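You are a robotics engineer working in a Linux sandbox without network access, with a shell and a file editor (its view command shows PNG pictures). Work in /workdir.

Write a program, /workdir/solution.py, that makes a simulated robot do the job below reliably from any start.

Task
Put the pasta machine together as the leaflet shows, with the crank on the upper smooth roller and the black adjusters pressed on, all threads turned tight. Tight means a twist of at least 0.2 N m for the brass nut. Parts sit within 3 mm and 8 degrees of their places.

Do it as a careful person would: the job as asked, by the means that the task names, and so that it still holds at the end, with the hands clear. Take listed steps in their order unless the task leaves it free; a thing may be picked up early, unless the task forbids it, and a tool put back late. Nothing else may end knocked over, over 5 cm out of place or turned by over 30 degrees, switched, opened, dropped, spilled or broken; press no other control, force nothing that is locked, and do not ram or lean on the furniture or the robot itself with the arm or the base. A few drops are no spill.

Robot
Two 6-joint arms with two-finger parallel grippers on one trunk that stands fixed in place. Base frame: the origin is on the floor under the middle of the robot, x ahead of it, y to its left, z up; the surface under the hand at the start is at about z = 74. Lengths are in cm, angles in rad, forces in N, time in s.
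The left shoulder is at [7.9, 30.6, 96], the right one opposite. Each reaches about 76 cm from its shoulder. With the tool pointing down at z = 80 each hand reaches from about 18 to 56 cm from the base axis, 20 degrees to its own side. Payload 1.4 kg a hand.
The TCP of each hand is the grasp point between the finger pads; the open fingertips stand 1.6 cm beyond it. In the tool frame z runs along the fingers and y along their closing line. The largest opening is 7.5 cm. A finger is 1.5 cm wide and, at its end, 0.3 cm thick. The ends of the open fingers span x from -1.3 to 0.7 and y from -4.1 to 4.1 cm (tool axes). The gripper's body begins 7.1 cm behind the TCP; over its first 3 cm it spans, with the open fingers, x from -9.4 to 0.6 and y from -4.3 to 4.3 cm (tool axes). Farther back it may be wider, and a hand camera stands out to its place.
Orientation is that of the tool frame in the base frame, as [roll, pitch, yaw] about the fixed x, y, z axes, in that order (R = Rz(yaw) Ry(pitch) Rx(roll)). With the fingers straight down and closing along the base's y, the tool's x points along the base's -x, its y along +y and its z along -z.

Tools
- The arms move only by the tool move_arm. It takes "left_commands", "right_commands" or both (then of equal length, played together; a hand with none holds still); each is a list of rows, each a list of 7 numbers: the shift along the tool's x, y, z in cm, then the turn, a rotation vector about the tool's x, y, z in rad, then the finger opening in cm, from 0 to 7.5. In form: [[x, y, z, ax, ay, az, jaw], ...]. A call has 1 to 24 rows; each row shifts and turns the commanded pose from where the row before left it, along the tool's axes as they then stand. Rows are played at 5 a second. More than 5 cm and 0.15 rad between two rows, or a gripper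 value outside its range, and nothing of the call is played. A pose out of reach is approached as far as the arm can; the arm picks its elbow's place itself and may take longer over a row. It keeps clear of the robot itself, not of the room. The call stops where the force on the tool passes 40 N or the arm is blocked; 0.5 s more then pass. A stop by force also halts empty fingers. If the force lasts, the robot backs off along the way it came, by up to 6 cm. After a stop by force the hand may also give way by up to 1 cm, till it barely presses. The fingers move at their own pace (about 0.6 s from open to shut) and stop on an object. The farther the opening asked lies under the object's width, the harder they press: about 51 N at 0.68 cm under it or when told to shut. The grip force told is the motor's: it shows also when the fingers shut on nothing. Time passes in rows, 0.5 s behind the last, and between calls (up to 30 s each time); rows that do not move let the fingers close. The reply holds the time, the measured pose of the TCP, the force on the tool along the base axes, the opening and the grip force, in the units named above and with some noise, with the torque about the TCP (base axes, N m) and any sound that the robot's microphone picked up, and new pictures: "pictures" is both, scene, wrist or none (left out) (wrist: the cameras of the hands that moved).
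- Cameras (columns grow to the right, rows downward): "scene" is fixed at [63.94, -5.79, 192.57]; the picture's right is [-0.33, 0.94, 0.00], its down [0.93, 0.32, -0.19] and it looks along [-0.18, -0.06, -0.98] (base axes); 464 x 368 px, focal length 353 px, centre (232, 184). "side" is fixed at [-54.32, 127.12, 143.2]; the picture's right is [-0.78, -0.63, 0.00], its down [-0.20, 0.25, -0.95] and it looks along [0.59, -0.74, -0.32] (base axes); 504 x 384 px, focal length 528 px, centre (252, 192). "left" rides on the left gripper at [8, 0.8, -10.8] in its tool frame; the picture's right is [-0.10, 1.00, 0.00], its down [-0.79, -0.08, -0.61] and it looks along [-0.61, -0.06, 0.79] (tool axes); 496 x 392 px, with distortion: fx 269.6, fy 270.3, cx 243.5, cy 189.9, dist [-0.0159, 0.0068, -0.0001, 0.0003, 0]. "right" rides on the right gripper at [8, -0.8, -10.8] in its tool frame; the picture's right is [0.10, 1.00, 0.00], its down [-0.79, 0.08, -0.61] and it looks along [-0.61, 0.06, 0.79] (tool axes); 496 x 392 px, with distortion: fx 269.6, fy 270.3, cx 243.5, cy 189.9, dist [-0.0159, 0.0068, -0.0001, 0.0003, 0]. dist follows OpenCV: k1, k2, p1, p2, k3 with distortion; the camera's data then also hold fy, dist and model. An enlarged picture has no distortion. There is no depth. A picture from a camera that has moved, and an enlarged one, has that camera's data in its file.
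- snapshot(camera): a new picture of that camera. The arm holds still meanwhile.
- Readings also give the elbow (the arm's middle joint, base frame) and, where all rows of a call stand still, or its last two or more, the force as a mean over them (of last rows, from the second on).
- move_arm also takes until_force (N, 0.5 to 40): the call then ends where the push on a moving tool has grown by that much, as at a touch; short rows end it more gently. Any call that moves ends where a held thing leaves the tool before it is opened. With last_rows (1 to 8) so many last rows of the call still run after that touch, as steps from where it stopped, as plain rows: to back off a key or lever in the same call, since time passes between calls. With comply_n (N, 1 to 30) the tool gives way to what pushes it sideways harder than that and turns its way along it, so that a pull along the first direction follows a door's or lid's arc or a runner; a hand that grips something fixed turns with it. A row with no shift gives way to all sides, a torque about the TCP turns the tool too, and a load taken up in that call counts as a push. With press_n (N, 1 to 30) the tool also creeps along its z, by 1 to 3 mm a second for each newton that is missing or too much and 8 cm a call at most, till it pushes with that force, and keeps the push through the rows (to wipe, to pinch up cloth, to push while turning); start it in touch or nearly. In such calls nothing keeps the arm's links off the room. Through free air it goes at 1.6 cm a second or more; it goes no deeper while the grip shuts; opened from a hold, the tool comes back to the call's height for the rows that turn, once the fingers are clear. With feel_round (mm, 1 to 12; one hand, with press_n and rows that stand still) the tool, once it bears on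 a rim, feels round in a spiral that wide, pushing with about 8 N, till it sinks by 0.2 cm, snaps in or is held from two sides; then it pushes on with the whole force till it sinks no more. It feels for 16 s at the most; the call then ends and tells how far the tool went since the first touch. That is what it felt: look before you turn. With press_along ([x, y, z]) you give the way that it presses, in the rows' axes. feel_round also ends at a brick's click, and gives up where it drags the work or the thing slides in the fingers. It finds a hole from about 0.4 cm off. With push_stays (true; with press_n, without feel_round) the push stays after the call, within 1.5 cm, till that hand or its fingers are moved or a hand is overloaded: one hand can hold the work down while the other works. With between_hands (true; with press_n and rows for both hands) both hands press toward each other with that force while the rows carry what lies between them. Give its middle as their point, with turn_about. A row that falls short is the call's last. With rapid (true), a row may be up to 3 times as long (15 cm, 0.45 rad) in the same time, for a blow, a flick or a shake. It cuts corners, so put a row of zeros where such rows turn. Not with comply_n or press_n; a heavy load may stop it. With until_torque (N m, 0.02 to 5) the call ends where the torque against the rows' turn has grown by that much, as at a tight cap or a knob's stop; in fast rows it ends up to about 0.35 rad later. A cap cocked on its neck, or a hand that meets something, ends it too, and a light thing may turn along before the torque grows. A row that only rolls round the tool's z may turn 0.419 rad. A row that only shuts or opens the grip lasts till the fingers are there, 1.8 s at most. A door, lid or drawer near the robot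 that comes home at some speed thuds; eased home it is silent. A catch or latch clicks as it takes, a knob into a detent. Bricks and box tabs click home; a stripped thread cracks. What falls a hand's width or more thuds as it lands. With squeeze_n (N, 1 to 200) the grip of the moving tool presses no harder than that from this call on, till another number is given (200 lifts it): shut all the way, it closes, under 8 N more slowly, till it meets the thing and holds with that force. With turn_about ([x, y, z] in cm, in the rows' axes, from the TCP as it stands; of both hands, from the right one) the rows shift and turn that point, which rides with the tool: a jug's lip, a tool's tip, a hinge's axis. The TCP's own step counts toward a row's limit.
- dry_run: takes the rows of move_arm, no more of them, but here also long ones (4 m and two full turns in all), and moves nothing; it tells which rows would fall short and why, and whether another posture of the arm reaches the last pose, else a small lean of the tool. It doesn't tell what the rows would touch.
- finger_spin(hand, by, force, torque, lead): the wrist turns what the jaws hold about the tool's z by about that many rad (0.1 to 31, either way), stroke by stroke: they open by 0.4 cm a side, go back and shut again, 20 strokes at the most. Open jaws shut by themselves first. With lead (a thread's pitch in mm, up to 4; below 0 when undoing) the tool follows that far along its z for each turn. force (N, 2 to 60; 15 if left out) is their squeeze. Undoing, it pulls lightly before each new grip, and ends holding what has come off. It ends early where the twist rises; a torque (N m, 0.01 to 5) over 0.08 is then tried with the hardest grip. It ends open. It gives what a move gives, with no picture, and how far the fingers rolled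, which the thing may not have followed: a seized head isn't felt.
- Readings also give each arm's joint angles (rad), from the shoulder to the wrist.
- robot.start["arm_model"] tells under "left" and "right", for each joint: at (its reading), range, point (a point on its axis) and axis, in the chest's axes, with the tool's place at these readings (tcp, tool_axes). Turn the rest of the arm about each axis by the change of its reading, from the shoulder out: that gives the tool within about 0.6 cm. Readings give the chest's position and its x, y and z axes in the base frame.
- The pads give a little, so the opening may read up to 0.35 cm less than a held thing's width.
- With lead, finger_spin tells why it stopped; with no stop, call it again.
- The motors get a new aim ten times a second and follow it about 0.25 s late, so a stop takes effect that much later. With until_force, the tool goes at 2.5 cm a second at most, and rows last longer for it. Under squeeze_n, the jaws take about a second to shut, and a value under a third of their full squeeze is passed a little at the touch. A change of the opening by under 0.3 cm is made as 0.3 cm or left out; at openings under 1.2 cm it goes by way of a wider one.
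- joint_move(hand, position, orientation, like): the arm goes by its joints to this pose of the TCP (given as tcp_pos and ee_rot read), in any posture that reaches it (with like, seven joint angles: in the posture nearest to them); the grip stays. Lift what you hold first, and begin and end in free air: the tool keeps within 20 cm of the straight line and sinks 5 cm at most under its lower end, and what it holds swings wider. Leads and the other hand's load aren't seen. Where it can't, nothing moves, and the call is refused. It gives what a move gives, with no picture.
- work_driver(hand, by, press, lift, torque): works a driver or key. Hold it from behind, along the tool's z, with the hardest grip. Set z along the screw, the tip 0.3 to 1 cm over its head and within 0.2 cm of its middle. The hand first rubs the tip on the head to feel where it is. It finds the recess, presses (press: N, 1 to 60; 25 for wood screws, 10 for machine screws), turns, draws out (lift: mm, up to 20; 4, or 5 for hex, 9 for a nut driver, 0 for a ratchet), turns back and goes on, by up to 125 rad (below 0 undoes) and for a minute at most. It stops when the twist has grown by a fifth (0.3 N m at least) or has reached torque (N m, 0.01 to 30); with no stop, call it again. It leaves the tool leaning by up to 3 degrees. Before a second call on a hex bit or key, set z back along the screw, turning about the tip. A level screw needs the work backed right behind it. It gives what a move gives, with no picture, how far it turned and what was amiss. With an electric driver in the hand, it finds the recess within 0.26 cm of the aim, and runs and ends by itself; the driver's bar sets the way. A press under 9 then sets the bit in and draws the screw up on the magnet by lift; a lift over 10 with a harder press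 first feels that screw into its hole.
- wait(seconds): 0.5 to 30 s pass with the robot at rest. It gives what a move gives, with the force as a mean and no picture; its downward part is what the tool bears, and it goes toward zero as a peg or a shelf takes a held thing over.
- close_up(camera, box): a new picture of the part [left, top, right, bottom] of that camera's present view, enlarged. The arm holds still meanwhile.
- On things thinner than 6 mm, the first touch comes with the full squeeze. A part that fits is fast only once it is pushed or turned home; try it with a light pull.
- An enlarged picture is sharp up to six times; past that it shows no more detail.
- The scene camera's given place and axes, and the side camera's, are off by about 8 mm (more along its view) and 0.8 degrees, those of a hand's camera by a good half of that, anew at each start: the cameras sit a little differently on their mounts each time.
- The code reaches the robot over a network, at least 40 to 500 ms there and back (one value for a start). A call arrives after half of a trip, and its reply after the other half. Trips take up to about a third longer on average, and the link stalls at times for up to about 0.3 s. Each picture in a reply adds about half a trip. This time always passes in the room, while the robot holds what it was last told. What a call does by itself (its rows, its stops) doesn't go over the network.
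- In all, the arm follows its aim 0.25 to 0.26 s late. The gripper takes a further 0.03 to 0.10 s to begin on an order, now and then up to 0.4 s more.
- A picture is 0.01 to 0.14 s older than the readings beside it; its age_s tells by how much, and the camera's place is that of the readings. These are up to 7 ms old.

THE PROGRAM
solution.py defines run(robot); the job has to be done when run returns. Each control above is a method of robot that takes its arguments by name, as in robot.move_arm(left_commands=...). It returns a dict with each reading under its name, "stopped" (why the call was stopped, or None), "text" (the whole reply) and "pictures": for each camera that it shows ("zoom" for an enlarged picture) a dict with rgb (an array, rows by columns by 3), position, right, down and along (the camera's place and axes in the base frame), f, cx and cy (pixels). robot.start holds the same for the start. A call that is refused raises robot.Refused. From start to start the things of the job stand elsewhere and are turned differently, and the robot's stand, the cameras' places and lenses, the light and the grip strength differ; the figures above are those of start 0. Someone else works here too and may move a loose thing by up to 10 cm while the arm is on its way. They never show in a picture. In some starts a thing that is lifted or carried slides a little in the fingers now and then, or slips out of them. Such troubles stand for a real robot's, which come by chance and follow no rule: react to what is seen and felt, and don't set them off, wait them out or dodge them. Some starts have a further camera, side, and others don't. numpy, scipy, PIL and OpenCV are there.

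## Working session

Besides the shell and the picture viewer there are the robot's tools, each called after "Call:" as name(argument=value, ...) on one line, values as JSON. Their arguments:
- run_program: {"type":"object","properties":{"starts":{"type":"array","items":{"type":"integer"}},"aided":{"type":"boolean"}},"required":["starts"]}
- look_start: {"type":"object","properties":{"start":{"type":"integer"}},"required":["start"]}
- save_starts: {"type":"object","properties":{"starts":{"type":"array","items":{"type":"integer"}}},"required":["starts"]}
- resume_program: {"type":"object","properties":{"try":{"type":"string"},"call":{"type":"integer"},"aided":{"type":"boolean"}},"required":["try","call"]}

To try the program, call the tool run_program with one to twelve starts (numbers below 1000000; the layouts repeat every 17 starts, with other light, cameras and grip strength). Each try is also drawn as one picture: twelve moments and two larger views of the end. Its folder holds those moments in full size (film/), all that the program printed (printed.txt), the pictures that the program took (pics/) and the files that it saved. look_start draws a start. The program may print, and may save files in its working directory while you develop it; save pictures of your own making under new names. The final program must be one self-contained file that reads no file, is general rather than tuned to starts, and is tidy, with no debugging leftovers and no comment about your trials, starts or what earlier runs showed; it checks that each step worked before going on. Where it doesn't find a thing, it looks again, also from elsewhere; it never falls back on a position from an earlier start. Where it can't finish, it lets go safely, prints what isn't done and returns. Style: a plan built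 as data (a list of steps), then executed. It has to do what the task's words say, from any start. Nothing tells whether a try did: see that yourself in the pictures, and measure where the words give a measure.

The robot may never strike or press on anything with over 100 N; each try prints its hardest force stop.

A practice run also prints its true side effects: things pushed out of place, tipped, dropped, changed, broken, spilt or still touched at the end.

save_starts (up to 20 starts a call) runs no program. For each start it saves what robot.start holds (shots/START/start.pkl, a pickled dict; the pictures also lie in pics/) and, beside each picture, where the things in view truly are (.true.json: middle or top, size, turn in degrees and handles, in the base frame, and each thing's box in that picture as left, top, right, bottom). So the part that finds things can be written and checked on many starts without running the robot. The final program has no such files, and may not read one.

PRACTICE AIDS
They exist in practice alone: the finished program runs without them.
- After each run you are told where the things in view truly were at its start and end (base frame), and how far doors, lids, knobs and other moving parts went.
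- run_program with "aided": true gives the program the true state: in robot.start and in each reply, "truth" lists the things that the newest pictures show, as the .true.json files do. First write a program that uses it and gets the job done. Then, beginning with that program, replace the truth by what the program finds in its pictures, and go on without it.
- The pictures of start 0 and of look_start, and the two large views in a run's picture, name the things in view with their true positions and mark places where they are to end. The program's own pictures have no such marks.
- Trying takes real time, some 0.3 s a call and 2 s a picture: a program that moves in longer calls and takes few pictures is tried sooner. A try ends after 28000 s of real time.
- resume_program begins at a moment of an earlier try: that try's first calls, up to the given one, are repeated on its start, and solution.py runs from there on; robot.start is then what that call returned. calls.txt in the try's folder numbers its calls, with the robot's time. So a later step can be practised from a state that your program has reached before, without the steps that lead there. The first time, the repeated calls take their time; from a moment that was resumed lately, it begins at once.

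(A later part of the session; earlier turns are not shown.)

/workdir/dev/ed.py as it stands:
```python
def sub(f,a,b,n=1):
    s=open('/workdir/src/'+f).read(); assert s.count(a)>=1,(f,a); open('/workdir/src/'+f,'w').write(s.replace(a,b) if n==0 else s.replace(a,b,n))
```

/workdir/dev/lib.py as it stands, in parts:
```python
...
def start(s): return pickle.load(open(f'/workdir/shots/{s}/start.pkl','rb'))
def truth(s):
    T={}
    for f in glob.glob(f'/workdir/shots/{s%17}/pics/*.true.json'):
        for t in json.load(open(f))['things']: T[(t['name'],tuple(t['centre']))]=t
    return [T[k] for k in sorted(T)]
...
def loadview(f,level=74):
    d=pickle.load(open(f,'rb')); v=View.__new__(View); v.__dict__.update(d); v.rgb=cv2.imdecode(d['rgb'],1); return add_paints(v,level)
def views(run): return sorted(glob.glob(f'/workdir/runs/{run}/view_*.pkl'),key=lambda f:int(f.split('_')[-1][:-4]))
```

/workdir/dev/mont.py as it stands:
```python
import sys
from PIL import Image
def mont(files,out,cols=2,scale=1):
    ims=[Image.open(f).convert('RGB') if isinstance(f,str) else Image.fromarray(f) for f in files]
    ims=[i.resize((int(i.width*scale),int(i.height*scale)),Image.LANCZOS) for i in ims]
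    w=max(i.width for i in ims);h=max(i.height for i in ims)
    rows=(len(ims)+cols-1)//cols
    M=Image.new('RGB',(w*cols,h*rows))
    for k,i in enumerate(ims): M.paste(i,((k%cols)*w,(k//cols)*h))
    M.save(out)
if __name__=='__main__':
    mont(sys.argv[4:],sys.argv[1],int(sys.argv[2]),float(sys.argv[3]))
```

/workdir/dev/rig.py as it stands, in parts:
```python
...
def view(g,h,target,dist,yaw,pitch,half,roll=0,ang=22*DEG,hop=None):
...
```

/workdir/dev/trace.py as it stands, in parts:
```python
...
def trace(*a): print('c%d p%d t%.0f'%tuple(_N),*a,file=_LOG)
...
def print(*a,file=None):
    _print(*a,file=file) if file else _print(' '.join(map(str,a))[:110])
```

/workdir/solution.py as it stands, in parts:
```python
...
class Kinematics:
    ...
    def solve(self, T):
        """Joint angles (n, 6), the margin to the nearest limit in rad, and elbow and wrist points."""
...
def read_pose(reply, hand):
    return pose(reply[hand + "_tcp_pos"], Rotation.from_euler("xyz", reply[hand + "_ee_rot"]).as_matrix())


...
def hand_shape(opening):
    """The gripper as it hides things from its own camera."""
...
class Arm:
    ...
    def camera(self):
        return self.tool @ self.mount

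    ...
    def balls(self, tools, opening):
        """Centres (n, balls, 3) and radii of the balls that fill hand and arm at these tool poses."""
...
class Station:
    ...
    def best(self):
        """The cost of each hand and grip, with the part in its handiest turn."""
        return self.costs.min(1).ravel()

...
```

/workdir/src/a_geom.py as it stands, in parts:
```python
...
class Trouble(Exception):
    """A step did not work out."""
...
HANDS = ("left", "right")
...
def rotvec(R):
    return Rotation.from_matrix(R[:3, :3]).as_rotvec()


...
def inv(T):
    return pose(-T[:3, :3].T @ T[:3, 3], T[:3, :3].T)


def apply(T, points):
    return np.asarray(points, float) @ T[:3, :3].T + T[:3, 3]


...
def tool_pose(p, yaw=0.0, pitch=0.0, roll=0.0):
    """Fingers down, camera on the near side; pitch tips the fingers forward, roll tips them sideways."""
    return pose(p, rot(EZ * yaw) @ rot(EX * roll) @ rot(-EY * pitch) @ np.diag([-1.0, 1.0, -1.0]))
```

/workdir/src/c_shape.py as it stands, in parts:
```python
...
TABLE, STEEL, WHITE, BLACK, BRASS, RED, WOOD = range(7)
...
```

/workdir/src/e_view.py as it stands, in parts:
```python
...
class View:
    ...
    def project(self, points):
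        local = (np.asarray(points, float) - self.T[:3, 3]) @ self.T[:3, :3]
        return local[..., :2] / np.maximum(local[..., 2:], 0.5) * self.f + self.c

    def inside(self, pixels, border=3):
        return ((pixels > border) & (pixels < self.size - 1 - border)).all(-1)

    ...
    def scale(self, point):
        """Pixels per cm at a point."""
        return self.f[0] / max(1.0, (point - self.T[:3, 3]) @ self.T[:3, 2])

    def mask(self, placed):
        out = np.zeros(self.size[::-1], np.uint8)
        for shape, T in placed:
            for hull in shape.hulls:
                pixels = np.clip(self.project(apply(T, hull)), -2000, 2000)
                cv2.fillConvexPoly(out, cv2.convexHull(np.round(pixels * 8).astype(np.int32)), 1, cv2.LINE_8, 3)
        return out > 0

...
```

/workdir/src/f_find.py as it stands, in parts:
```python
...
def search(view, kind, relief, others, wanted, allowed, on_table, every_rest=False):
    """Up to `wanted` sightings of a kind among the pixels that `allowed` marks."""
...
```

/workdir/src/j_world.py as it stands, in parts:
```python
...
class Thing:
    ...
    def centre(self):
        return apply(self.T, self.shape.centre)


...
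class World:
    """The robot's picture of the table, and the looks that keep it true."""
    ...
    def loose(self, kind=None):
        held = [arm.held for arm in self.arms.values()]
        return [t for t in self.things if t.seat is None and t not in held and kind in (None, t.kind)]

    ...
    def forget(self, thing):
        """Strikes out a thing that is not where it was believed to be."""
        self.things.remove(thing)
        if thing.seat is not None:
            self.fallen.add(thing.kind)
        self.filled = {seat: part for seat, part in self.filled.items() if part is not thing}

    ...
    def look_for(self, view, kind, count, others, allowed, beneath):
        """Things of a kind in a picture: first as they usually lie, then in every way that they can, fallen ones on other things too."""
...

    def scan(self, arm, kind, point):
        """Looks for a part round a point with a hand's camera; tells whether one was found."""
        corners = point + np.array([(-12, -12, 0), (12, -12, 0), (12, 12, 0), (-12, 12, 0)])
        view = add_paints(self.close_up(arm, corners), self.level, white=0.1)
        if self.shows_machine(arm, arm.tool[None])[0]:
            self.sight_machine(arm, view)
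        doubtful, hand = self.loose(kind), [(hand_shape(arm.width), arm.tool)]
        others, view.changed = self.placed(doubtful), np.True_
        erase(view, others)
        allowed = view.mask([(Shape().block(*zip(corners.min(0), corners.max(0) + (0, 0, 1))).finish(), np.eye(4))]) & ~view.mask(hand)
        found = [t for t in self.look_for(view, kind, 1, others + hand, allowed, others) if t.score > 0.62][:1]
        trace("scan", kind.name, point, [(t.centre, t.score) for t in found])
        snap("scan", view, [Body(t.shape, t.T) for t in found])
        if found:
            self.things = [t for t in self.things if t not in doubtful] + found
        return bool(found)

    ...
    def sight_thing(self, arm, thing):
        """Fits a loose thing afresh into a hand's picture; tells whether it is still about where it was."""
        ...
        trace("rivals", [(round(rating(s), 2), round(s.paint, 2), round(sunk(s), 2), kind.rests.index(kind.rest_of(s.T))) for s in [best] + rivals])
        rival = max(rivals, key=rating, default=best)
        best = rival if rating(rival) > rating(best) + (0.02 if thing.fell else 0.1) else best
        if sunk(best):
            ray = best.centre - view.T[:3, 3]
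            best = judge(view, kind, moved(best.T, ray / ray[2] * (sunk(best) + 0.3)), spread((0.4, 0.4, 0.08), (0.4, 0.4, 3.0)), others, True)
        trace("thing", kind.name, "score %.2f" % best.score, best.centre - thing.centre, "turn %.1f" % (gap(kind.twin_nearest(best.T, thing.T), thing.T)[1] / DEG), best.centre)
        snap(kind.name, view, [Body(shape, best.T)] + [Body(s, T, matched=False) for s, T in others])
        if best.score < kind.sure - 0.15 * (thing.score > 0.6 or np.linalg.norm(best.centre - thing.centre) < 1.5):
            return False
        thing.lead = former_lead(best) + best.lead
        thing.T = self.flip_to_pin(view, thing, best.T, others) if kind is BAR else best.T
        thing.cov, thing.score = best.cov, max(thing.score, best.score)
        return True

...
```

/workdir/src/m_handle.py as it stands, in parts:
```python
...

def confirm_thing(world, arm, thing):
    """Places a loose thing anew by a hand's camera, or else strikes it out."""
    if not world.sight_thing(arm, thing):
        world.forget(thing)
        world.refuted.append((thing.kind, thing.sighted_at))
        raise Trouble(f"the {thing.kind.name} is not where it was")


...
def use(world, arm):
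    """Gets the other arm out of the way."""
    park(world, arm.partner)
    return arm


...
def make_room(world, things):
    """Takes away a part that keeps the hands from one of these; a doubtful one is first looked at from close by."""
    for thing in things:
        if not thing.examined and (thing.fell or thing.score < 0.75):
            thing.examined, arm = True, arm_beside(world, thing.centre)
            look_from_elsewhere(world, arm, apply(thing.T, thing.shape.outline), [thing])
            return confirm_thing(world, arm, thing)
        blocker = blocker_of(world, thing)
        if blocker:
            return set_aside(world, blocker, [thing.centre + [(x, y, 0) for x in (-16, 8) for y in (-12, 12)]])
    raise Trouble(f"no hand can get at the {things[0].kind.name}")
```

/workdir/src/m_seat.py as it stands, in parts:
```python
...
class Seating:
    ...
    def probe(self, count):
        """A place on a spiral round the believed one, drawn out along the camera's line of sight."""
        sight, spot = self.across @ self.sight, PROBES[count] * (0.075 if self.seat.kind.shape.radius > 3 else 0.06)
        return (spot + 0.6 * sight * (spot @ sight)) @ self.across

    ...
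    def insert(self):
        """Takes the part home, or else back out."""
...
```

View /tmp/m.jpg

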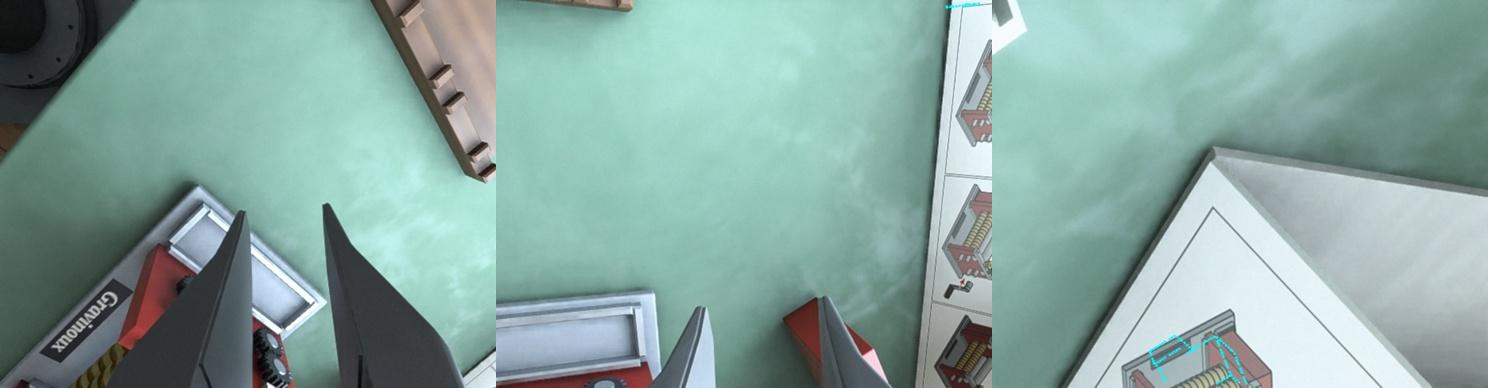

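```bash
cd /workdir; cat src/f_find.py
```

```text
# ---------------------------------------------------------------- finding things by paint and edges

def stitch(whole, tiles):
    """One large picture from enlarged tiles, each brought to the brightness of the whole."""
    zoom = tiles[0]["f"] / whole["f"]
    size = tuple(int(n * zoom) for n in whole["rgb"].shape[1::-1])
    cx, cy = whole["cx"] * zoom, whole["cy"] * zoom
    grow = np.array([[zoom, 0, (zoom - 1) / 2], [0, zoom, (zoom - 1) / 2]])
    coarse = cv2.warpAffine(whole["rgb"], grow, size, flags=cv2.INTER_CUBIC)
    out = coarse.copy()
    for tile in tiles:
        place = np.array([[1, 0, cx - tile["cx"]], [0, 1, cy - tile["cy"]]])
        under = cv2.warpAffine(coarse, place, tile["rgb"].shape[1::-1], flags=cv2.WARP_INVERSE_MAP)
        gain = np.median((under[::4, ::4] + 1.0) / (tile["rgb"][::4, ::4] + 1.0), axis=(0, 1))
        cv2.warpAffine(np.clip(tile["rgb"] * gain, 0, 255).astype(np.uint8), place, size, out, cv2.INTER_LINEAR, cv2.BORDER_TRANSPARENT)
    return dict(tiles[0], rgb=out, cx=cx, cy=cy)


def add_paints(view, level, white=0.5):
    """Gives the view one map for each paint, judged against the colour that the table has near each pixel."""
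    shrink = max(2.0, view.size[0] / 200)
    small = np.log(cv2.resize(view.rgb, None, fx=1 / shrink, fy=1 / shrink, interpolation=cv2.INTER_AREA).astype(np.float32) + 4)
    hue = small[..., ::2] - small[..., 1:2]
    green = hue[(hue.max(2) < -0.03) & (hue.sum(2) < -0.18) & (small[..., 1] > 3.2)]
    typical = np.median(green, 0) if len(green) > 50 else np.array([-0.2, -0.16])
    weight = cv2.erode((np.linalg.norm(hue - typical, axis=2) < 0.11).astype(np.float32), np.ones((3, 3)))
    sigma = min(40.0, 4.5 * view.scale(view.on_level(view.size / 2, level)) / shrink)
    for _ in range(2):
        overall = (small * weight[..., None]).sum((0, 1)) / max(weight.sum(), 1)
        field = cv2.GaussianBlur((small - overall) * weight[..., None], (0, 0), sigma)
        field = overall + field / (cv2.GaussianBlur(weight, (0, 0), sigma)[..., None] + 1e-3)
        rest = small - field
        weight = ((np.linalg.norm(rest[..., ::2] - rest[..., 1:2], axis=2) < 0.1) & (np.abs(rest[..., 1]) < 0.3)).astype(np.float32)
    r, g, b = (np.log(cv2.GaussianBlur(view.rgb[..., k].astype(np.float32), (0, 0), 1.0) + 4)
               - cv2.resize(np.ascontiguousarray(field[..., k], np.float32), tuple(view.size)) for k in range(3))
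    light, red, blue = (r + g + b) / 3, r - g, b - g
    rise = lambda x, low, high: np.clip((x - low) / (high - low), 0, 1)
    near = lambda x, y, radius: rise(np.hypot(red - x, blue - y), 1.5 * radius, 0.7 * radius)
    neutral, glare = near(0.2, 0.16, 0.13), rise(view.rgb.min(2).astype(np.float32), 235, 250)
    view.paints = np.zeros((7, *light.shape), np.uint8)
    view.paints[TABLE] = 255 * near(0, 0, 0.1)
    view.paints[STEEL] = 255 * np.maximum(neutral * rise(light, -0.25, 0.15), glare)
    view.paints[WHITE] = 255 * np.maximum(neutral * rise(light, white - 0.15, white + 0.15), glare)
    view.paints[BLACK] = 255 * near(0.2, 0.18, 0.16) * rise(light, 0.05, -0.3)
    brass = rise(red, 0.1, 0.2) * rise(red, 0.7, 0.55) * rise(blue, -0.05, -0.2)
    dazzling = rise(view.rgb[..., 1].astype(np.float32), 215, 235) * rise(cv2.blur(brass, (2 * round(sigma * shrink / 4) + 1,) * 2), 0.03, 0.07)
    view.paints[BRASS] = 255 * np.maximum(brass, dazzling)
    view.paints[RED] = 255 * rise(red, 0.55, 0.72)
    view.paints[WOOD] = 255 * near(0.42, 0.04, 0.14)
    return view


def likeness(view):
    return cv2.resize(view.tones, (464, 368), interpolation=cv2.INTER_AREA)


def changes(view, earlier):
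    """The pixels at which a fixed camera's view differs from an earlier likeness."""
    difference = likeness(view) - earlier
    marked = np.linalg.norm(difference - np.median(difference, (0, 1)), axis=2) > 0.13
    return cv2.resize(cv2.dilate(marked.astype(np.uint8), np.ones((5, 5))), tuple(view.size)) > 0


def paint_match(view, shape, T, shifts=((0, 0),), blockers=None):
    """Share of the shape's spots that show their paint, for each pixel shift."""
    points, paints = apply(T, shape.spots), shape.paints
    weights = 1 / np.sqrt(np.bincount(paints)[paints])
    whole = weights.sum()
    if blockers is not None:
        shown = ~blockers.hidden(view.T[:3, 3], points) & view.inside(view.project(points), 0)
        points, paints, weights = points[shown], paints[shown], weights[shown]
    x, y = np.moveaxis(np.clip(np.round(view.project(points)[:, None] + shifts), 0, view.size - 1).astype(int), 2, 0)
    return weights @ view.paints[paints[:, None], y, x] / 255 / max(weights.sum(), 0.5 * whole)


class Sighting:
    """A pose at which a picture seems to show a thing of some kind; lead is what speaks for this end over the other."""

    def __init__(self, kind, T, cov, score, paint=1.0, lead=0.0):
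        self.kind, self.T, self.cov, self.score, self.paint, self.lead = kind, T, cov, score, paint, lead
        self.centre = apply(T, kind.shape.centre)


def reversed_pose(T, centre):
    return nudge(T, np.array([0, 0, 0, 0, 0, math.pi]), centre)


def locate(view, shape, T, cov, centre, others, widely=True):
    """The best fit of one shape among others that may hide it, given a prior round T."""
    hiding, bodies = [Body(s, P, matched=False) for s, P in others], []
    for start in [T] + (scatter(view, shape, T, cov, centre, others) if widely else []):
        body = Body(shape, Unknown(T, cov, centre))
        body.where.T = start
        fit([(view, None)], [body] + hiding, (9, 6, 4, 3, 2) if start is T else (5, 4, 3, 2))
        bodies.append(body)
    return max(bodies, key=lambda body: body.support - 0.003 * body.where.strain)


def gear_evidence(view, T, others):
    """How far a picture speaks for a roller's black gear being at the end where this pose has it."""
    blockers, evidence = Solids(others + [(SPINDLE, T)]), 0.0
    for sign in (1, -1):
        points = apply(T, GEAR * sign)
        shown = ~blockers.hidden(view.T[:3, 3], points) & view.inside(view.project(points), 0)
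        evidence += sign * np.mean(shown * (view.marks(view.paints[BLACK], points) / 255 - 0.4))
    return evidence


def judge(view, kind, T, cov, others, widely=False):
    """Fits one thing into a view, starting at T, and rates how well edges and paint agree."""
    shape = kind.shape
    middle = apply(T, shape.centre)
    part = view.crop(middle, 1.4 * shape.radius + 1.5 + 1.5 * widely, max(14.0 + 12 * widely, 90 / shape.radius))
    near = [(s, P) for s, P in others if np.linalg.norm(apply(P, s.centre) - middle) < s.radius + shape.radius + 12]
    body = locate(part, shape, T, cov, middle, near, widely)
    paint = paint_match(part, shape, body.T, blockers=Solids(near))[0]
    shown = body.seen / max(1, len(part.visible(shape, body.T, Solids([(shape, body.T)]))))
    score = body.support * min(1.0, 0.2 + 0.35 * widely + paint) * min(1.0, 0.5 + shown) - 0.002 * body.where.strain
    lead = gear_evidence(part, body.T, near) if kind in (RIBBED, SMOOTH) else 0.0
    return Sighting(kind, body.T, body.where.cov, score + 0.3 * lead * paint, paint, lead)


def pin_evidence(view, T, others):
    """For each of the four flips in which a top bar fills the same space, how far a picture speaks for its pin being there."""
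    evidence = []
    for P in T @ FLIPS:
        middle = apply(P, PIN.centre)
        part, pin = view.crop(middle, 1.6, 45.0), Body(PIN, Unknown(P, spread(0.05, 0.3), middle))
        whole = len(part.visible(PIN, P, Solids([(PIN, P)]), border=-1000))
        fit([(part, None)], [pin] + [Body(s, Q, matched=False) for s, Q in [(BAR.shape, P)] + others], (4, 3, 2))
        evidence.append((pin.support - 0.27) * min(1.0, pin.seen / max(whole, 1)))
    return np.array(evidence)


def sweep(view, kind, rests, middle, level, reach):
    """The likeliest poses round a point over all headings and ways of resting, best first."""
    shape = kind.shape
    part = view.crop(middle, shape.radius * 1.2 + reach, max(3.0, min(12.0, 40 / shape.radius)))
    scale, found = part.scale(middle), []
    blur = 3 if shape.radius * scale > 30 else 2
    for number, rest in rests:
        count = max(1, round(rest.turns * min(10.0, shape.radius * scale / (1.4 * blur))))
        for yaw in np.arange(count) * rest.turns / count:
            T = turn(EZ, yaw) @ rest.T
            centre = apply(T, shape.centre) + (0, 0, level)
            T = moved(T, part.on_level(part.project(middle), centre[2]) - centre + (0, 0, level))
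            edges = shape.contour(apply(inv(T), part.T[:3, 3]))
            edges = edges[np.linspace(0, len(edges) - 1, 90).astype(int)]
            shifts, score = part.slide(*part.normals(apply(T, edges[:, :3]), edges[:, 3:] @ T[:3, :3].T), int(reach * scale) + blur, blur)
            score = score * (0.2 + paint_match(part, shape, T, shifts))
            k = score.argmax()
            step = part.on_level(part.project(middle) + shifts[k], centre[2]) - part.on_level(part.project(middle), centre[2])
            found.append((score[k], number, yaw, moved(T, step)))
    found.sort(key=lambda item: -item[0])
    kept = []
    for item in found:
        if all(item[1] != other[1] or abs(wrap(item[2] - other[2])) > 0.4 for other in kept) and item[0] > 0.75 * found[0][0]:
            kept.append(item)
    return [(score, number, T) for score, number, _, T in kept]


def taken_up(view, placed):
    """The pixels that known things fill; where the base has changed its looks, something may lie on it."""
    return view.mask((s, T) for s, T in placed if s is not BASE.shape) | view.mask((s, T) for s, T in placed if s is BASE.shape) & ~view.changed


def judge_resting(view, kind, T, relief, others, sideways, yaw=10.0, more=0.0, widely=False):
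    """Fits a thing that rests in about this way on whatever is under it."""
    cov = kind.rest_of(T).spread(T, sideways, yaw) + spread((0, 0, 0.3), (5, 5, 0)) * relief.bears(kind.shape, T) + more
    return judge(view, kind, relief.settle(kind.shape, T, view.T[:3, 3]), cov, others, widely)


def aloft(view, sighting, relief, others):
    """A sighting of a long part, or one of it lying across tall things if that fits as well."""
    shape, ray = sighting.kind.shape, sighting.centre - view.T[:3, 3]
    for height, top in ((9.5, 10.2), (12.0, 12.5)):
        upper, T = Relief(relief.level, relief.placed, top), moved(sighting.T, ray / ray[2] * (relief.level + height + 1 - sighting.centre[2]))
        if shape.radius > 3 and np.mean(upper.under(shape, T)[1] > relief.level + height - 1.5) > 0.08:
            rival = judge_resting(view, sighting.kind, T, upper, others, 1.5)
            if rival.score > sighting.score - 0.03:
                return rival
    return sighting


def erase(view, placed):
    """Takes the paints of known things out of a view, so that nothing else is made of them."""
    for shape, T in placed:
        covered = cv2.dilate(taken_up(view, [(shape, T)]).astype(np.uint8), np.ones((3, 3))) > 0
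        for paint in {*shape.paints, *([WHITE] if STEEL in shape.paints else [])}:
            view.paints[paint][covered] = 0


def search(view, kind, relief, others, wanted, allowed, on_table, every_rest=False):
    """Up to `wanted` sightings of a kind among the pixels that `allowed` marks."""
    shape, level, view = kind.shape, relief.level, copy.copy(view)
    view.paints = view.paints.copy()
    shrink = max(1.0, view.scale(view.on_level(view.size / 2, level)) / 5)
    small = lambda image: cv2.resize(image, None, fx=1 / shrink, fy=1 / shrink, interpolation=cv2.INTER_AREA)
    grown = lambda mask: cv2.dilate(small(mask.astype(np.uint8) * 255), np.ones((3, 3))) > 0
    paint = small(view.paints[shape.paints[0]]) / 255 * small(allowed.astype(np.uint8))
    solid = [(s, T) for s, T in others if WOOD not in s.paints[:1]]
    paint[grown(taken_up(view, solid))] = 0
    rests = list(enumerate(kind.rests if every_rest else kind.rests[:1]))
    found = []
    for _ in range(2 * wanted + 14):
        density = cv2.GaussianBlur(paint, (0, 0), 4 * kind.girth)
        y, x = np.unravel_index(density.argmax(), density.shape)
        if density[y, x] < 0.22 or sum(s.score > 0.7 for s in found) >= wanted:
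            break
        middle = view.on_level((np.array([x, y]) + 0.5) * shrink, level + apply(kind.rests[0].T, shape.centre)[2])
        around = others + [(shape, s.T) for s in found if s.score > 0.6]
        guesses = [g for g in sweep(view, kind, rests, middle, level, max(1.2, 0.85 * shape.radius))[:2 + len(rests)] if g[0] > 0.3]
        tries = [judge_resting(view, kind, T, relief, around, 1.5) for _, _, T in guesses]
        for sighting, (rough, _, _) in zip(tries, guesses):
            sighting.score = max(sighting.score, min(0.55, 0.7 * rough) * (sighting.paint > 0.4))
        best = max(tries, key=lambda s: s.score, default=None)
        if best is not None and kind.rest_of(best.T).turns > 4:
            best = max(best, judge_resting(view, kind, reversed_pose(best.T, best.centre), relief, around, 1.0), key=lambda s: s.score)
        if best is not None and relief.placed:
            best = aloft(view, best, relief, around)
        cv2.circle(paint, (int(x), int(y)), round(5 * max(1.5, 0.4 * shape.radius)), 0, -1)
        if best is not None and best.score > 0.4 and on_table(best.centre) and view.marks(allowed, apply(best.T, shape.spots)).mean() > 0.3:
            found.append(best)
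            if best.score > 0.6:
                paint[grown(view.mask([(shape, best.T)]))] = 0
            if best.score > 0.68:
                erase(view, [(shape, best.T)])
    kept = []
    for sighting in sorted(found, key=lambda s: -s.score):
        taken = Solids(solid + [(shape, s.T) for s in kept])
        if np.mean(taken.distance(apply(sighting.T, shape.spots)) < 0) < 0.3:
            kept.append(sighting)
    return kept[:wanted]
```

```bash
cd /workdir/dev; grep -n "def loadview\|def views" -A6 lib.py | head -30; cat > /tmp/tw.py <<'E'
import sys; sys.path.insert(0,'/workdir/dev')
from lib import *
import lib
cv2.setNumThreads(1)
import glob
runs=sorted(glob.glob('/workdir/runs/04[3-8]_start*'))
for r in runs:
    r=r.split('/')[-1]; s=int(r.split('start')[1])
    if not views(r): continue
    v=loadview(views(r)[0]); out=[]
    tr=[t for t in truth(s%17) if 'block' in t['name']]
    print(r, end=' ')
    lg=np.log(cv2.GaussianBlur(v.rgb.astype(np.float32),(0,0),1.0)+4)
    for t in tr:
        p=v.project(np.array(t['centre'])+(0,0,.9)).astype(int); R=int(2.2*v.scale(np.array(t['centre'])))
        y0,x0=max(p[1]-R,0),max(p[0]-R,0)
        patch=lg[y0:p[1]+R,x0:p[0]+R]
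        if not patch.size: continue
        m=cv2.blur(patch.min(2),(5,5)); k=np.unravel_index(m.argmax(),m.shape); w=patch[k]; tab=np.median(patch.reshape(-1,3),0); d=w-tab
        print('[%3d l%.2f r%.2f b%.2f W%3d]'%(np.exp(w.min())-4,d.mean(),d[0]-d[1],d[2]-d[1],v.paints[WHITE][y0+k[0],x0+k[1]]),end='')
    print()
E
python3 /tmp/tw.py 2>&1 | tail -36
```

```text
105:def loadview(f,level=74):
106-    d=pickle.load(open(f,'rb')); v=View.__new__(View); v.__dict__.update(d); v.rgb=cv2.imdecode(d['rgb'],1); return add_paints(v,level)
107:def views(run): return sorted(glob.glob(f'/workdir/runs/{run}/view_*.pkl'),key=lambda f:int(f.split('_')[-1][:-4]))
043_start58 [199 l1.09 r0.19 b0.11 W255][167 l1.06 r0.16 b0.11 W255][161 l0.97 r0.19 b0.12 W255][182 l0.97 r0.20 b0.13 W255]
043_start59 [254 l1.01 r0.11 b0.18 W255][242 l0.99 r0.19 b0.13 W255][215 l0.98 r0.21 b0.14 W255][254 l0.78 r0.20 b0.17 W255]
043_start60 [229 l0.67 r0.22 b0.16 W245][229 l0.61 r0.21 b0.15 W246][218 l0.95 r0.20 b0.16 W255][225 l0.76 r0.21 b0.16 W255]
043_start61 [241 l0.92 r0.18 b0.13 W255][236 l0.96 r0.19 b0.14 W255][250 l0.92 r0.19 b0.15 W255][214 l0.93 r0.19 b0.13 W255]
043_start62 [219 l1.12 r0.17 b0.11 W255][221 l0.59 r0.22 b0.08 W239][222 l0.53 r0.21 b0.07 W198][208 l0.98 r0.18 b0.13 W255]
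043_start63 [206 l1.17 r0.17 b0.13 W255][205 l1.24 r0.17 b0.14 W255][199 l0.93 r0.20 b0.13 W255][214 l0.81 r0.21 b0.13 W255]
044_start64 [237 l1.11 r0.18 b0.11 W255][182 l0.99 r0.19 b0.13 W255][198 l1.01 r0.19 b0.12 W255][180 l0.98 r0.19 b0.12 W255]
044_start65 [162 l1.06 r0.21 b0.15 W255][159 l1.00 r0.20 b0.14 W255][186 l0.97 r0.21 b0.13 W255][201 l0.92 r0.22 b0.13 W255]
044_start66 [236 l0.69 r0.20 b0.13 W187][238 l0.73 r0.22 b0.15 W255][237 l0.61 r0.17 b0.12 W198][239 l0.80 r0.19 b0.15 W255]
044_start67 [229 l0.78 r0.25 b0.11 W255][205 l0.90 r0.19 b0.12 W255][230 l0.74 r0.25 b0.11 W255][230 l0.79 r0.25 b0.11 W255]
044_start68 [198 l0.94 r0.18 b0.12 W255][213 l0.92 r0.20 b0.12 W255][222 l0.92 r0.20 b0.13 W255][179 l0.96 r0.20 b0.13 W255]
044_start69 [254 l0.80 r0.18 b0.18 W255][255 l0.52 r0.19 b0.18 W255][254 l0.68 r0.18 b0.17 W255][240 l1.03 r0.19 b0.12 W255]
045_start70 [213 l1.08 r0.22 b0.14 W255][205 l0.99 r0.20 b0.12 W255][208 l0.97 r0.20 b0.13 W255][175 l1.02 r0.18 b0.13 W255]
045_start71 [196 l0.72 r0.25 b0.13 W255][152 l1.01 r0.20 b0.15 W255][196 l0.71 r0.25 b0.13 W255][194 l0.91 r0.24 b0.15 W255]
045_start72 [212 l1.01 r0.20 b0.14 W255][211 l1.06 r0.20 b0.14 W255][219 l0.89 r0.21 b0.17 W255][209 l1.00 r0.19 b0.15 W255]
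045_start73 [ 73 l0.05 r0.02 b0.00 W  0][113 l0.57 r0.17 b0.18 W179][120 l0.09 r0.01 b-0.01 W  0][111 l0.09 r0.02 b0.01 W  0]
045_start74 [254 l0.84 r0.25 b0.14 W255][255 l0.76 r0.26 b0.13 W255][254 l0.90 r0.25 b0.14 W255][255 l0.75 r0.25 b0.14 W255]
045_start75 [218 l0.62 r0.17 b0.20 W255][186 l0.96 r0.17 b0.13 W255][176 l1.00 r0.20 b0.13 W255][223 l0.78 r0.13 b0.23 W255]
046_start76 [254 l0.88 r0.26 b0.13 W255][216 l0.86 r0.23 b0.14 W255][167 l0.97 r0.18 b0.12 W255][214 l0.45 r0.24 b0.11 W122]
046_start77 [232 l0.90 r0.25 b0.10 W255][231 l0.82 r0.25 b0.10 W255][207 l0.91 r0.21 b0.12 W255][240 l0.68 r0.25 b0.10 W255]
046_start78 [216 l0.73 r0.22 b0.13 W255][215 l0.74 r0.21 b0.13 W255][216 l0.73 r0.22 b0.13 W255][215 l0.75 r0.21 b0.13 W255]
046_start79 [201 l1.32 r0.16 b0.13 W255][205 l0.97 r0.20 b0.13 W255][213 l1.01 r0.19 b0.12 W255][179 l1.08 r0.20 b0.14 W255]
046_start81 [245 l0.83 r0.21 b0.13 W255][202 l0.96 r0.17 b0.11 W255][226 l1.00 r0.18 b0.13 W255][202 l1.03 r0.19 b0.14 W255]
046_start82 [148 l1.09 r0.19 b0.14 W255][148 l1.00 r0.18 b0.13 W255][185 l1.13 r0.19 b0.15 W255][203 l1.02 r0.19 b0.13 W255]
047_start80 [254 l1.34 r0.21 b0.11 W255][255 l1.28 r0.17 b0.12 W255][242 l0.97 r0.21 b0.14 W255][254 l0.57 r0.29 b0.13 W255]
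047_start83 [253 l0.63 r0.15 b0.04 W255][252 l1.03 r0.21 b0.13 W255][254 l0.94 r0.23 b0.15 W255][223 l1.08 r0.18 b0.12 W255]
047_start84 [255 l0.45 r0.23 b0.14 W255][255 l0.75 r0.22 b0.14 W255][254 l0.39 r0.22 b0.14 W255][254 l0.50 r0.23 b0.14 W255]
047_start85 [ 78 l0.08 r-0.00 b0.00 W  0][ 91 l0.06 r0.03 b0.02 W  0][ 93 l0.08 r0.02 b0.02 W  0][ 68 l0.02 r0.03 b0.00 W  0]
047_start86 [255 l0.87 r0.21 b0.13 W255][255 l0.74 r0.23 b0.14 W255][254 l0.84 r0.19 b0.12 W255][202 l1.05 r0.20 b0.14 W255]
047_start87 [234 l0.85 r0.22 b0.13 W255][233 l0.81 r0.20 b0.12 W255][233 l0.80 r0.22 b0.13 W255][226 l0.93 r0.20 b0.14 W255]
048_start88 [212 l0.93 r0.21 b0.11 W255][167 l0.98 r0.19 b0.13 W255][205 l0.96 r0.20 b0.13 W255][190 l1.03 r0.19 b0.11 W255]
048_start89 [232 l0.99 r0.19 b0.22 W255][232 l0.87 r0.18 b0.21 W255][232 l0.87 r0.18 b0.20 W255][232 l0.88 r0.17 b0.20 W255]
048_start90 [185 l0.89 r0.19 b0.11 W255][181 l0.95 r0.19 b0.11 W255][211 l0.75 r0.23 b0.08 W255][204 l0.92 r0.19 b0.08 W255]
048_start91 [209 l0.55 r0.23 b0.11 W185][209 l0.46 r0.22 b0.10 W101][209 l0.52 r0.23 b0.10 W144][225 l0.34 r0.22 b0.09 W  0]
048_start92 [254 l0.30 r0.20 b0.11 W255][221 l0.98 r0.16 b0.13 W255][211 l0.94 r0.18 b0.13 W255][255 l0.69 r0.14 b0.14 W255]
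048_start93 [232 l1.00 r0.07 b0.14 W255][225 l0.93 r0.23 b0.14 W255][209 l0.95 r0.20 b0.13 W255][245 l0.81 r0.21 b0.12 W255]
```

```bash
cd /workdir/dev; python3 - <<'E'
from ed import sub
sub('f_find.py','''    r, g, b = (np.log(cv2.GaussianBlur(view.rgb[..., k].astype(np.float32), (0, 0), 1.0) + 4)
               - cv2.resize(np.ascontiguousarray(field[..., k], np.float32), tuple(view.size)) for k in range(3))
''','''    field = cv2.resize(field.astype(np.float32), tuple(view.size))
    r, g, b = (np.log(cv2.GaussianBlur(view.rgb[..., k].astype(np.float32), (0, 0), 1.0) + 4) - field[..., k] for k in range(3))
    white = np.minimum(white, 0.55 * (math.log(244) - field.mean(2)))
''')
sub('j_world.py','''        doubtful, hand = self.loose(kind), [(hand_shape(arm.width), arm.tool)]
''','''        doubtful, screens = self.loose(kind), self.screens(arm)
''')
sub('j_world.py','''np.eye(4))]) & ~view.mask(hand)
        found = [t for t in self.look_for(view, kind, 1, others + hand, allowed, others) if t.score > 0.62][:1]
''','''np.eye(4))]) & ~view.mask(screens)
        found = self.look_for(view, kind, 1, others + screens, allowed, others)
        found = [t for t in found if t.score > 0.62 and view.inside(view.project(t.centre[None]), 10)[0]][:1]
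''')
sub('j_world.py','''    def scan(self, arm, kind, point):''','''    def screens(self, arm):
        """The fingers and the leaflet, which hide things from a hand's camera."""
        return [(hand_shape(arm.width), arm.tool)] + self.fixtures[1:]

    def scan(self, arm, kind, point):''')
sub('j_world.py','''        if best.score < kind.sure - 0.15 * (thing.score > 0.6 or np.linalg.norm(best.centre - thing.centre) < 1.5):
            return False''','''        if best.score < kind.sure - 0.15 * (np.linalg.norm(best.centre - thing.centre) < (3.5 if thing.score > 0.6 else 1.5)):
            return False''')
sub('m_handle.py','''def confirm_thing(world, arm, thing):
    """Places a loose thing anew by a hand's camera, or else strikes it out."""
    if not world.sight_thing(arm, thing):
        world.forget(thing)
        world.refuted.append((thing.kind, thing.sighted_at))
''','''def refute(world, thing):
    world.forget(thing)
    world.refuted += [(thing.kind, thing.sighted_at), (thing.kind, thing.centre)]


def confirm_thing(world, arm, thing):
    """Places a loose thing anew by a hand's camera, or else strikes it out."""
    if not world.sight_thing(arm, thing):
        refute(world, thing)
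''')
sub('m_handle.py','''    raise Trouble(f"no hand can get at the {things[0].kind.name}")''','''    for thing in [t for t in things if t.score < 0.7]:
        refute(world, thing)
    raise Trouble(f"no hand can get at the {things[0].kind.name}")''')
E
grep -n "def mask" -A12 ../src/e_view.py; grep -n "def inside" -A4 ../src/e_view.py;  grep -n "def project" -A6 ../src/e_view.py
cat > /tmp/probe.py <<'E'
def main(robot):
    import re
    world=World(robot); rng=np.random.default_rng(0); data=[]
    for hand in HANDS:
        arm=world.arms[hand]; T0=read_pose(robot.start,hand); n=0
        while n<450:
            p=np.array([rng.uniform(18,42),rng.uniform(-45,45),rng.uniform(75,100)])
            T=tool_pose(p,rng.uniform(-math.pi,math.pi),rng.uniform(-1.1,1.1),rng.uniform(-.5,.5))
            q,m,pts=arm.kin.solve(T)
            if m[0]<0.1: continue
            c,r=arm.balls(T,3.0)
            if (c[0,:,0]-r)[np.abs(c[0,:,1])<20].min(initial=99)>20: continue
            step=inv(T0)@T; n+=1
            try: rep=robot.dry_run(**{hand+'_commands':[[*step[:3,3].tolist(),*rotvec(step).tolist(),3.0]]})
            except robot.Refused as e: trace('refused',e); continue
            data.append((hand,T,rep['text']))
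    pickle.dump(data,open('probe.pkl','wb'))
E
cd ..; grep -n "def tool_pose" -A5 src/a_geom.py; python3 dev/build.py dev/trace.py /tmp/probe.py; sed -i 's/if odd and n!=.close_up./if odd and n!="dry_run" and n!="close_up"/' solution.py
```

```text
83:    def mask(self, placed):
84-        out = np.zeros(self.size[::-1], np.uint8)
85-        for shape, T in placed:
86-            for hull in shape.hulls:
87-                pixels = np.clip(self.project(apply(T, hull)), -2000, 2000)
88-                cv2.fillConvexPoly(out, cv2.convexHull(np.round(pixels * 8).astype(np.int32)), 1, cv2.LINE_8, 3)
89-        return out > 0
90-
91-    def visible(self, shape, T, blockers, most=700, border=3):
92-        """Edge points of a shape (own frame) that this picture should show."""
93-        edges = shape.contour(apply(inv(T), self.T[:3, 3]))
94-        points = apply(T, edges[:, :3])
95-        pixels = self.project(points)
63:    def inside(self, pixels, border=3):
64-        return ((pixels > border) & (pixels < self.size - 1 - border)).all(-1)
65-
66-    def marks(self, mask, points):
67-        """A mask's values where the picture shows these points."""
59:    def project(self, points):
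60-        local = (np.asarray(points, float) - self.T[:3, 3]) @ self.T[:3, :3]
61-        return local[..., :2] / np.maximum(local[..., 2:], 0.5) * self.f + self.c
62-
63-    def inside(self, pixels, border=3):
64-        return ((pixels > border) & (pixels < self.size - 1 - border)).all(-1)
65-
84:def tool_pose(p, yaw=0.0, pitch=0.0, roll=0.0):
85-    """Fingers down, camera on the near side; pitch tips the fingers forward, roll tips them sideways."""
86-    return pose(p, rot(EZ * yaw) @ rot(EX * roll) @ rot(-EY * pitch) @ np.diag([-1.0, 1.0, -1.0]))
```

Call:
run_program(starts=[91], aided=true)

```text
start 91: the program ran to its end; ended at 255 s after 900 calls; force stops 0; side effects: none; picture: runs/049_start91/film.png
truly, at the start (base frame, cm): machine base middle [51.9, 10.6, 80.6], turned -89.0 degrees; smooth roller middle [37.7, 39.0, 76.6], turned -92.0 degrees; ribbed roller middle [44.2, 38.8, 76.6], turned -92.0 degrees; smooth roller middle [50.7, 38.6, 76.6], turned -92.0 degrees; ribbed roller middle [31.2, 39.2, 76.6], turned -92.0 degrees; slide block middle [34.8, 16.2, 75.0], turned 72.0 degrees; slide block middle [39.8, 12.7, 75.0], turned 12.0 degrees; side frame middle [60.0, -15.5, 79.9], turned -71.0 degrees; top bar middle [59.8, -11.2, 75.1], turned -67.0 degrees; slide block middle [62.8, 35.2, 75.0], turned -25.0 degrees; slide block middle [33.9, 8.6, 75.0], turned 105.0 degrees; side frame middle [62.3, -22.1, 79.9], turned -71.0 degrees; top bar middle [52.5, -36.4, 75.1], turned -175.0 degrees; gear guard middle [65.9, 6.8, 79.4], turned 29.0 degrees; crank handle middle [37.2, -6.6, 75.0], turned -87.0 degrees; brass nut middle [47.5, -24.4, 74.9], turned 162.0 degrees
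truly, at the end (base frame, cm): machine base middle [51.9, 10.6, 80.6], turned -89.0 degrees; smooth roller middle [37.7, 39.0, 76.6], turned -92.0 degrees; ribbed roller middle [44.2, 38.8, 76.6], turned -92.0 degrees; smooth roller middle [50.7, 38.6, 76.6], turned -92.0 degrees; ribbed roller middle [31.2, 39.2, 76.6], turned -92.0 degrees; slide block middle [34.8, 16.2, 75.0], turned 72.0 degrees; slide block middle [39.8, 12.7, 75.0], turned 12.0 degrees; side frame middle [60.0, -15.5, 79.9], turned -71.0 degrees; top bar middle [59.8, -11.2, 75.1], turned -67.0 degrees; slide block middle [62.8, 35.2, 75.0], turned -25.0 degrees; slide block middle [33.9, 8.6, 75.0], turned 105.0 degrees; side frame middle [62.3, -22.1, 79.9], turned -71.0 degrees; top bar middle [52.5, -36.4, 75.1], turned -175.0 degrees; gear guard middle [65.9, 6.8, 79.4], turned 29.0 degrees; crank handle middle [37.2, -6.6, 75.0], turned -87.0 degrees; brass nut middle [47.5, -24.4, 74.9], turned 162.0 degrees
```

```bash
cd /workdir/dev; cat > /tmp/tp.py <<'E'
import sys; sys.path.insert(0,'/workdir/dev')
from lib import *
import re,collections
D=pickle.load(open('/workdir/runs/049_start91/probe.pkl','rb'))
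print(collections.Counter(re.sub(r'[\d.]+','#',t)[:150] for _,_,t in D).most_common(8))
class Fake:
    def __init__(s): s.start=start(0)
w=World(Fake())
rows=[]
for h,T,t in D:
    arm=w.arms[h]; q,m,pts=arm.kin.solve(T); bad="robot's body" in t
    short=float(re.search(r'short by ([\d.]+) cm',t).group(1)) if bad and re.search(r'short by ([\d.]+) cm',t) else 0
    rows.append((h,T,bad,short,pts[0],'short' in t))
pickle.dump(rows,open('/tmp/rows.pkl','wb'))
import matplotlib; matplotlib.use('Agg'); import matplotlib.pyplot as plt
fig,ax=plt.subplots(2,3,figsize=(15,10))
for k,(name,f) in enumerate((('wrist',lambda r:r[4][1]),('centre',lambda r:r[4][2]),('camera',lambda r:apply(r[1],(8,0,-11))))):
    P=np.array([f(r) for r in rows]); b=np.array([r[2] for r in rows]); ok=~np.array([r[5] for r in rows])
    for j,(u,v) in enumerate(((0,1),(0,2))):
        ax[j,k].plot(P[ok,u],P[ok,v],'g.',ms=4); ax[j,k].plot(P[b,u],P[b,v],'r.',ms=4); ax[j,k].set_title(name); ax[j,k].set_aspect('equal'); ax[j,k].grid()
plt.tight_layout(); plt.savefig('/tmp/p.png',dpi=70)
E
python3 /tmp/tp.py
```

```text
[('every row is in reach', 670), ("left hand would fall short: row # (row #: the arm would meet the robot's body; short by # cm and # rad; no clear posture reaches the last pose from he", 83), ("right hand would fall short: row # (row #: the arm would meet the robot's body; short by # cm and # rad; no clear posture reaches the last pose from h", 71), ('left hand would fall short: row # (row #: the arm would meet the other arm; short by # cm and # rad; no clear posture reaches the last pose from here;', 44), ("left hand would fall short: row # (row #: the arm would meet the robot's body; short by # cm and # rad; another posture of the arm reaches the last po", 12), ('left hand would fall short: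 row # (row #: the arm would meet the other arm; short by # cm and # rad; another posture of the arm reaches the last pose)', 4), ('left hand would fall short: row # (row #: joint # at its end (# is at the shoulder); short by # cm and # rad; no clear posture reaches the last pose f', 4), ('right hand would fall short: row # (row #: joint # at its end (# is at the shoulder); short by # cm and # rad; another posture of the arm reaches the ', 4)]Traceback (most recent call last):
  File "/tmp/tp.py", line 15, in <module>
    import matplotlib; matplotlib.use('Agg'); import matplotlib.pyplot as plt
    ^^^^^^^^^^^^^^^^^
ModuleNotFoundError: No module named 'matplotlib'
```

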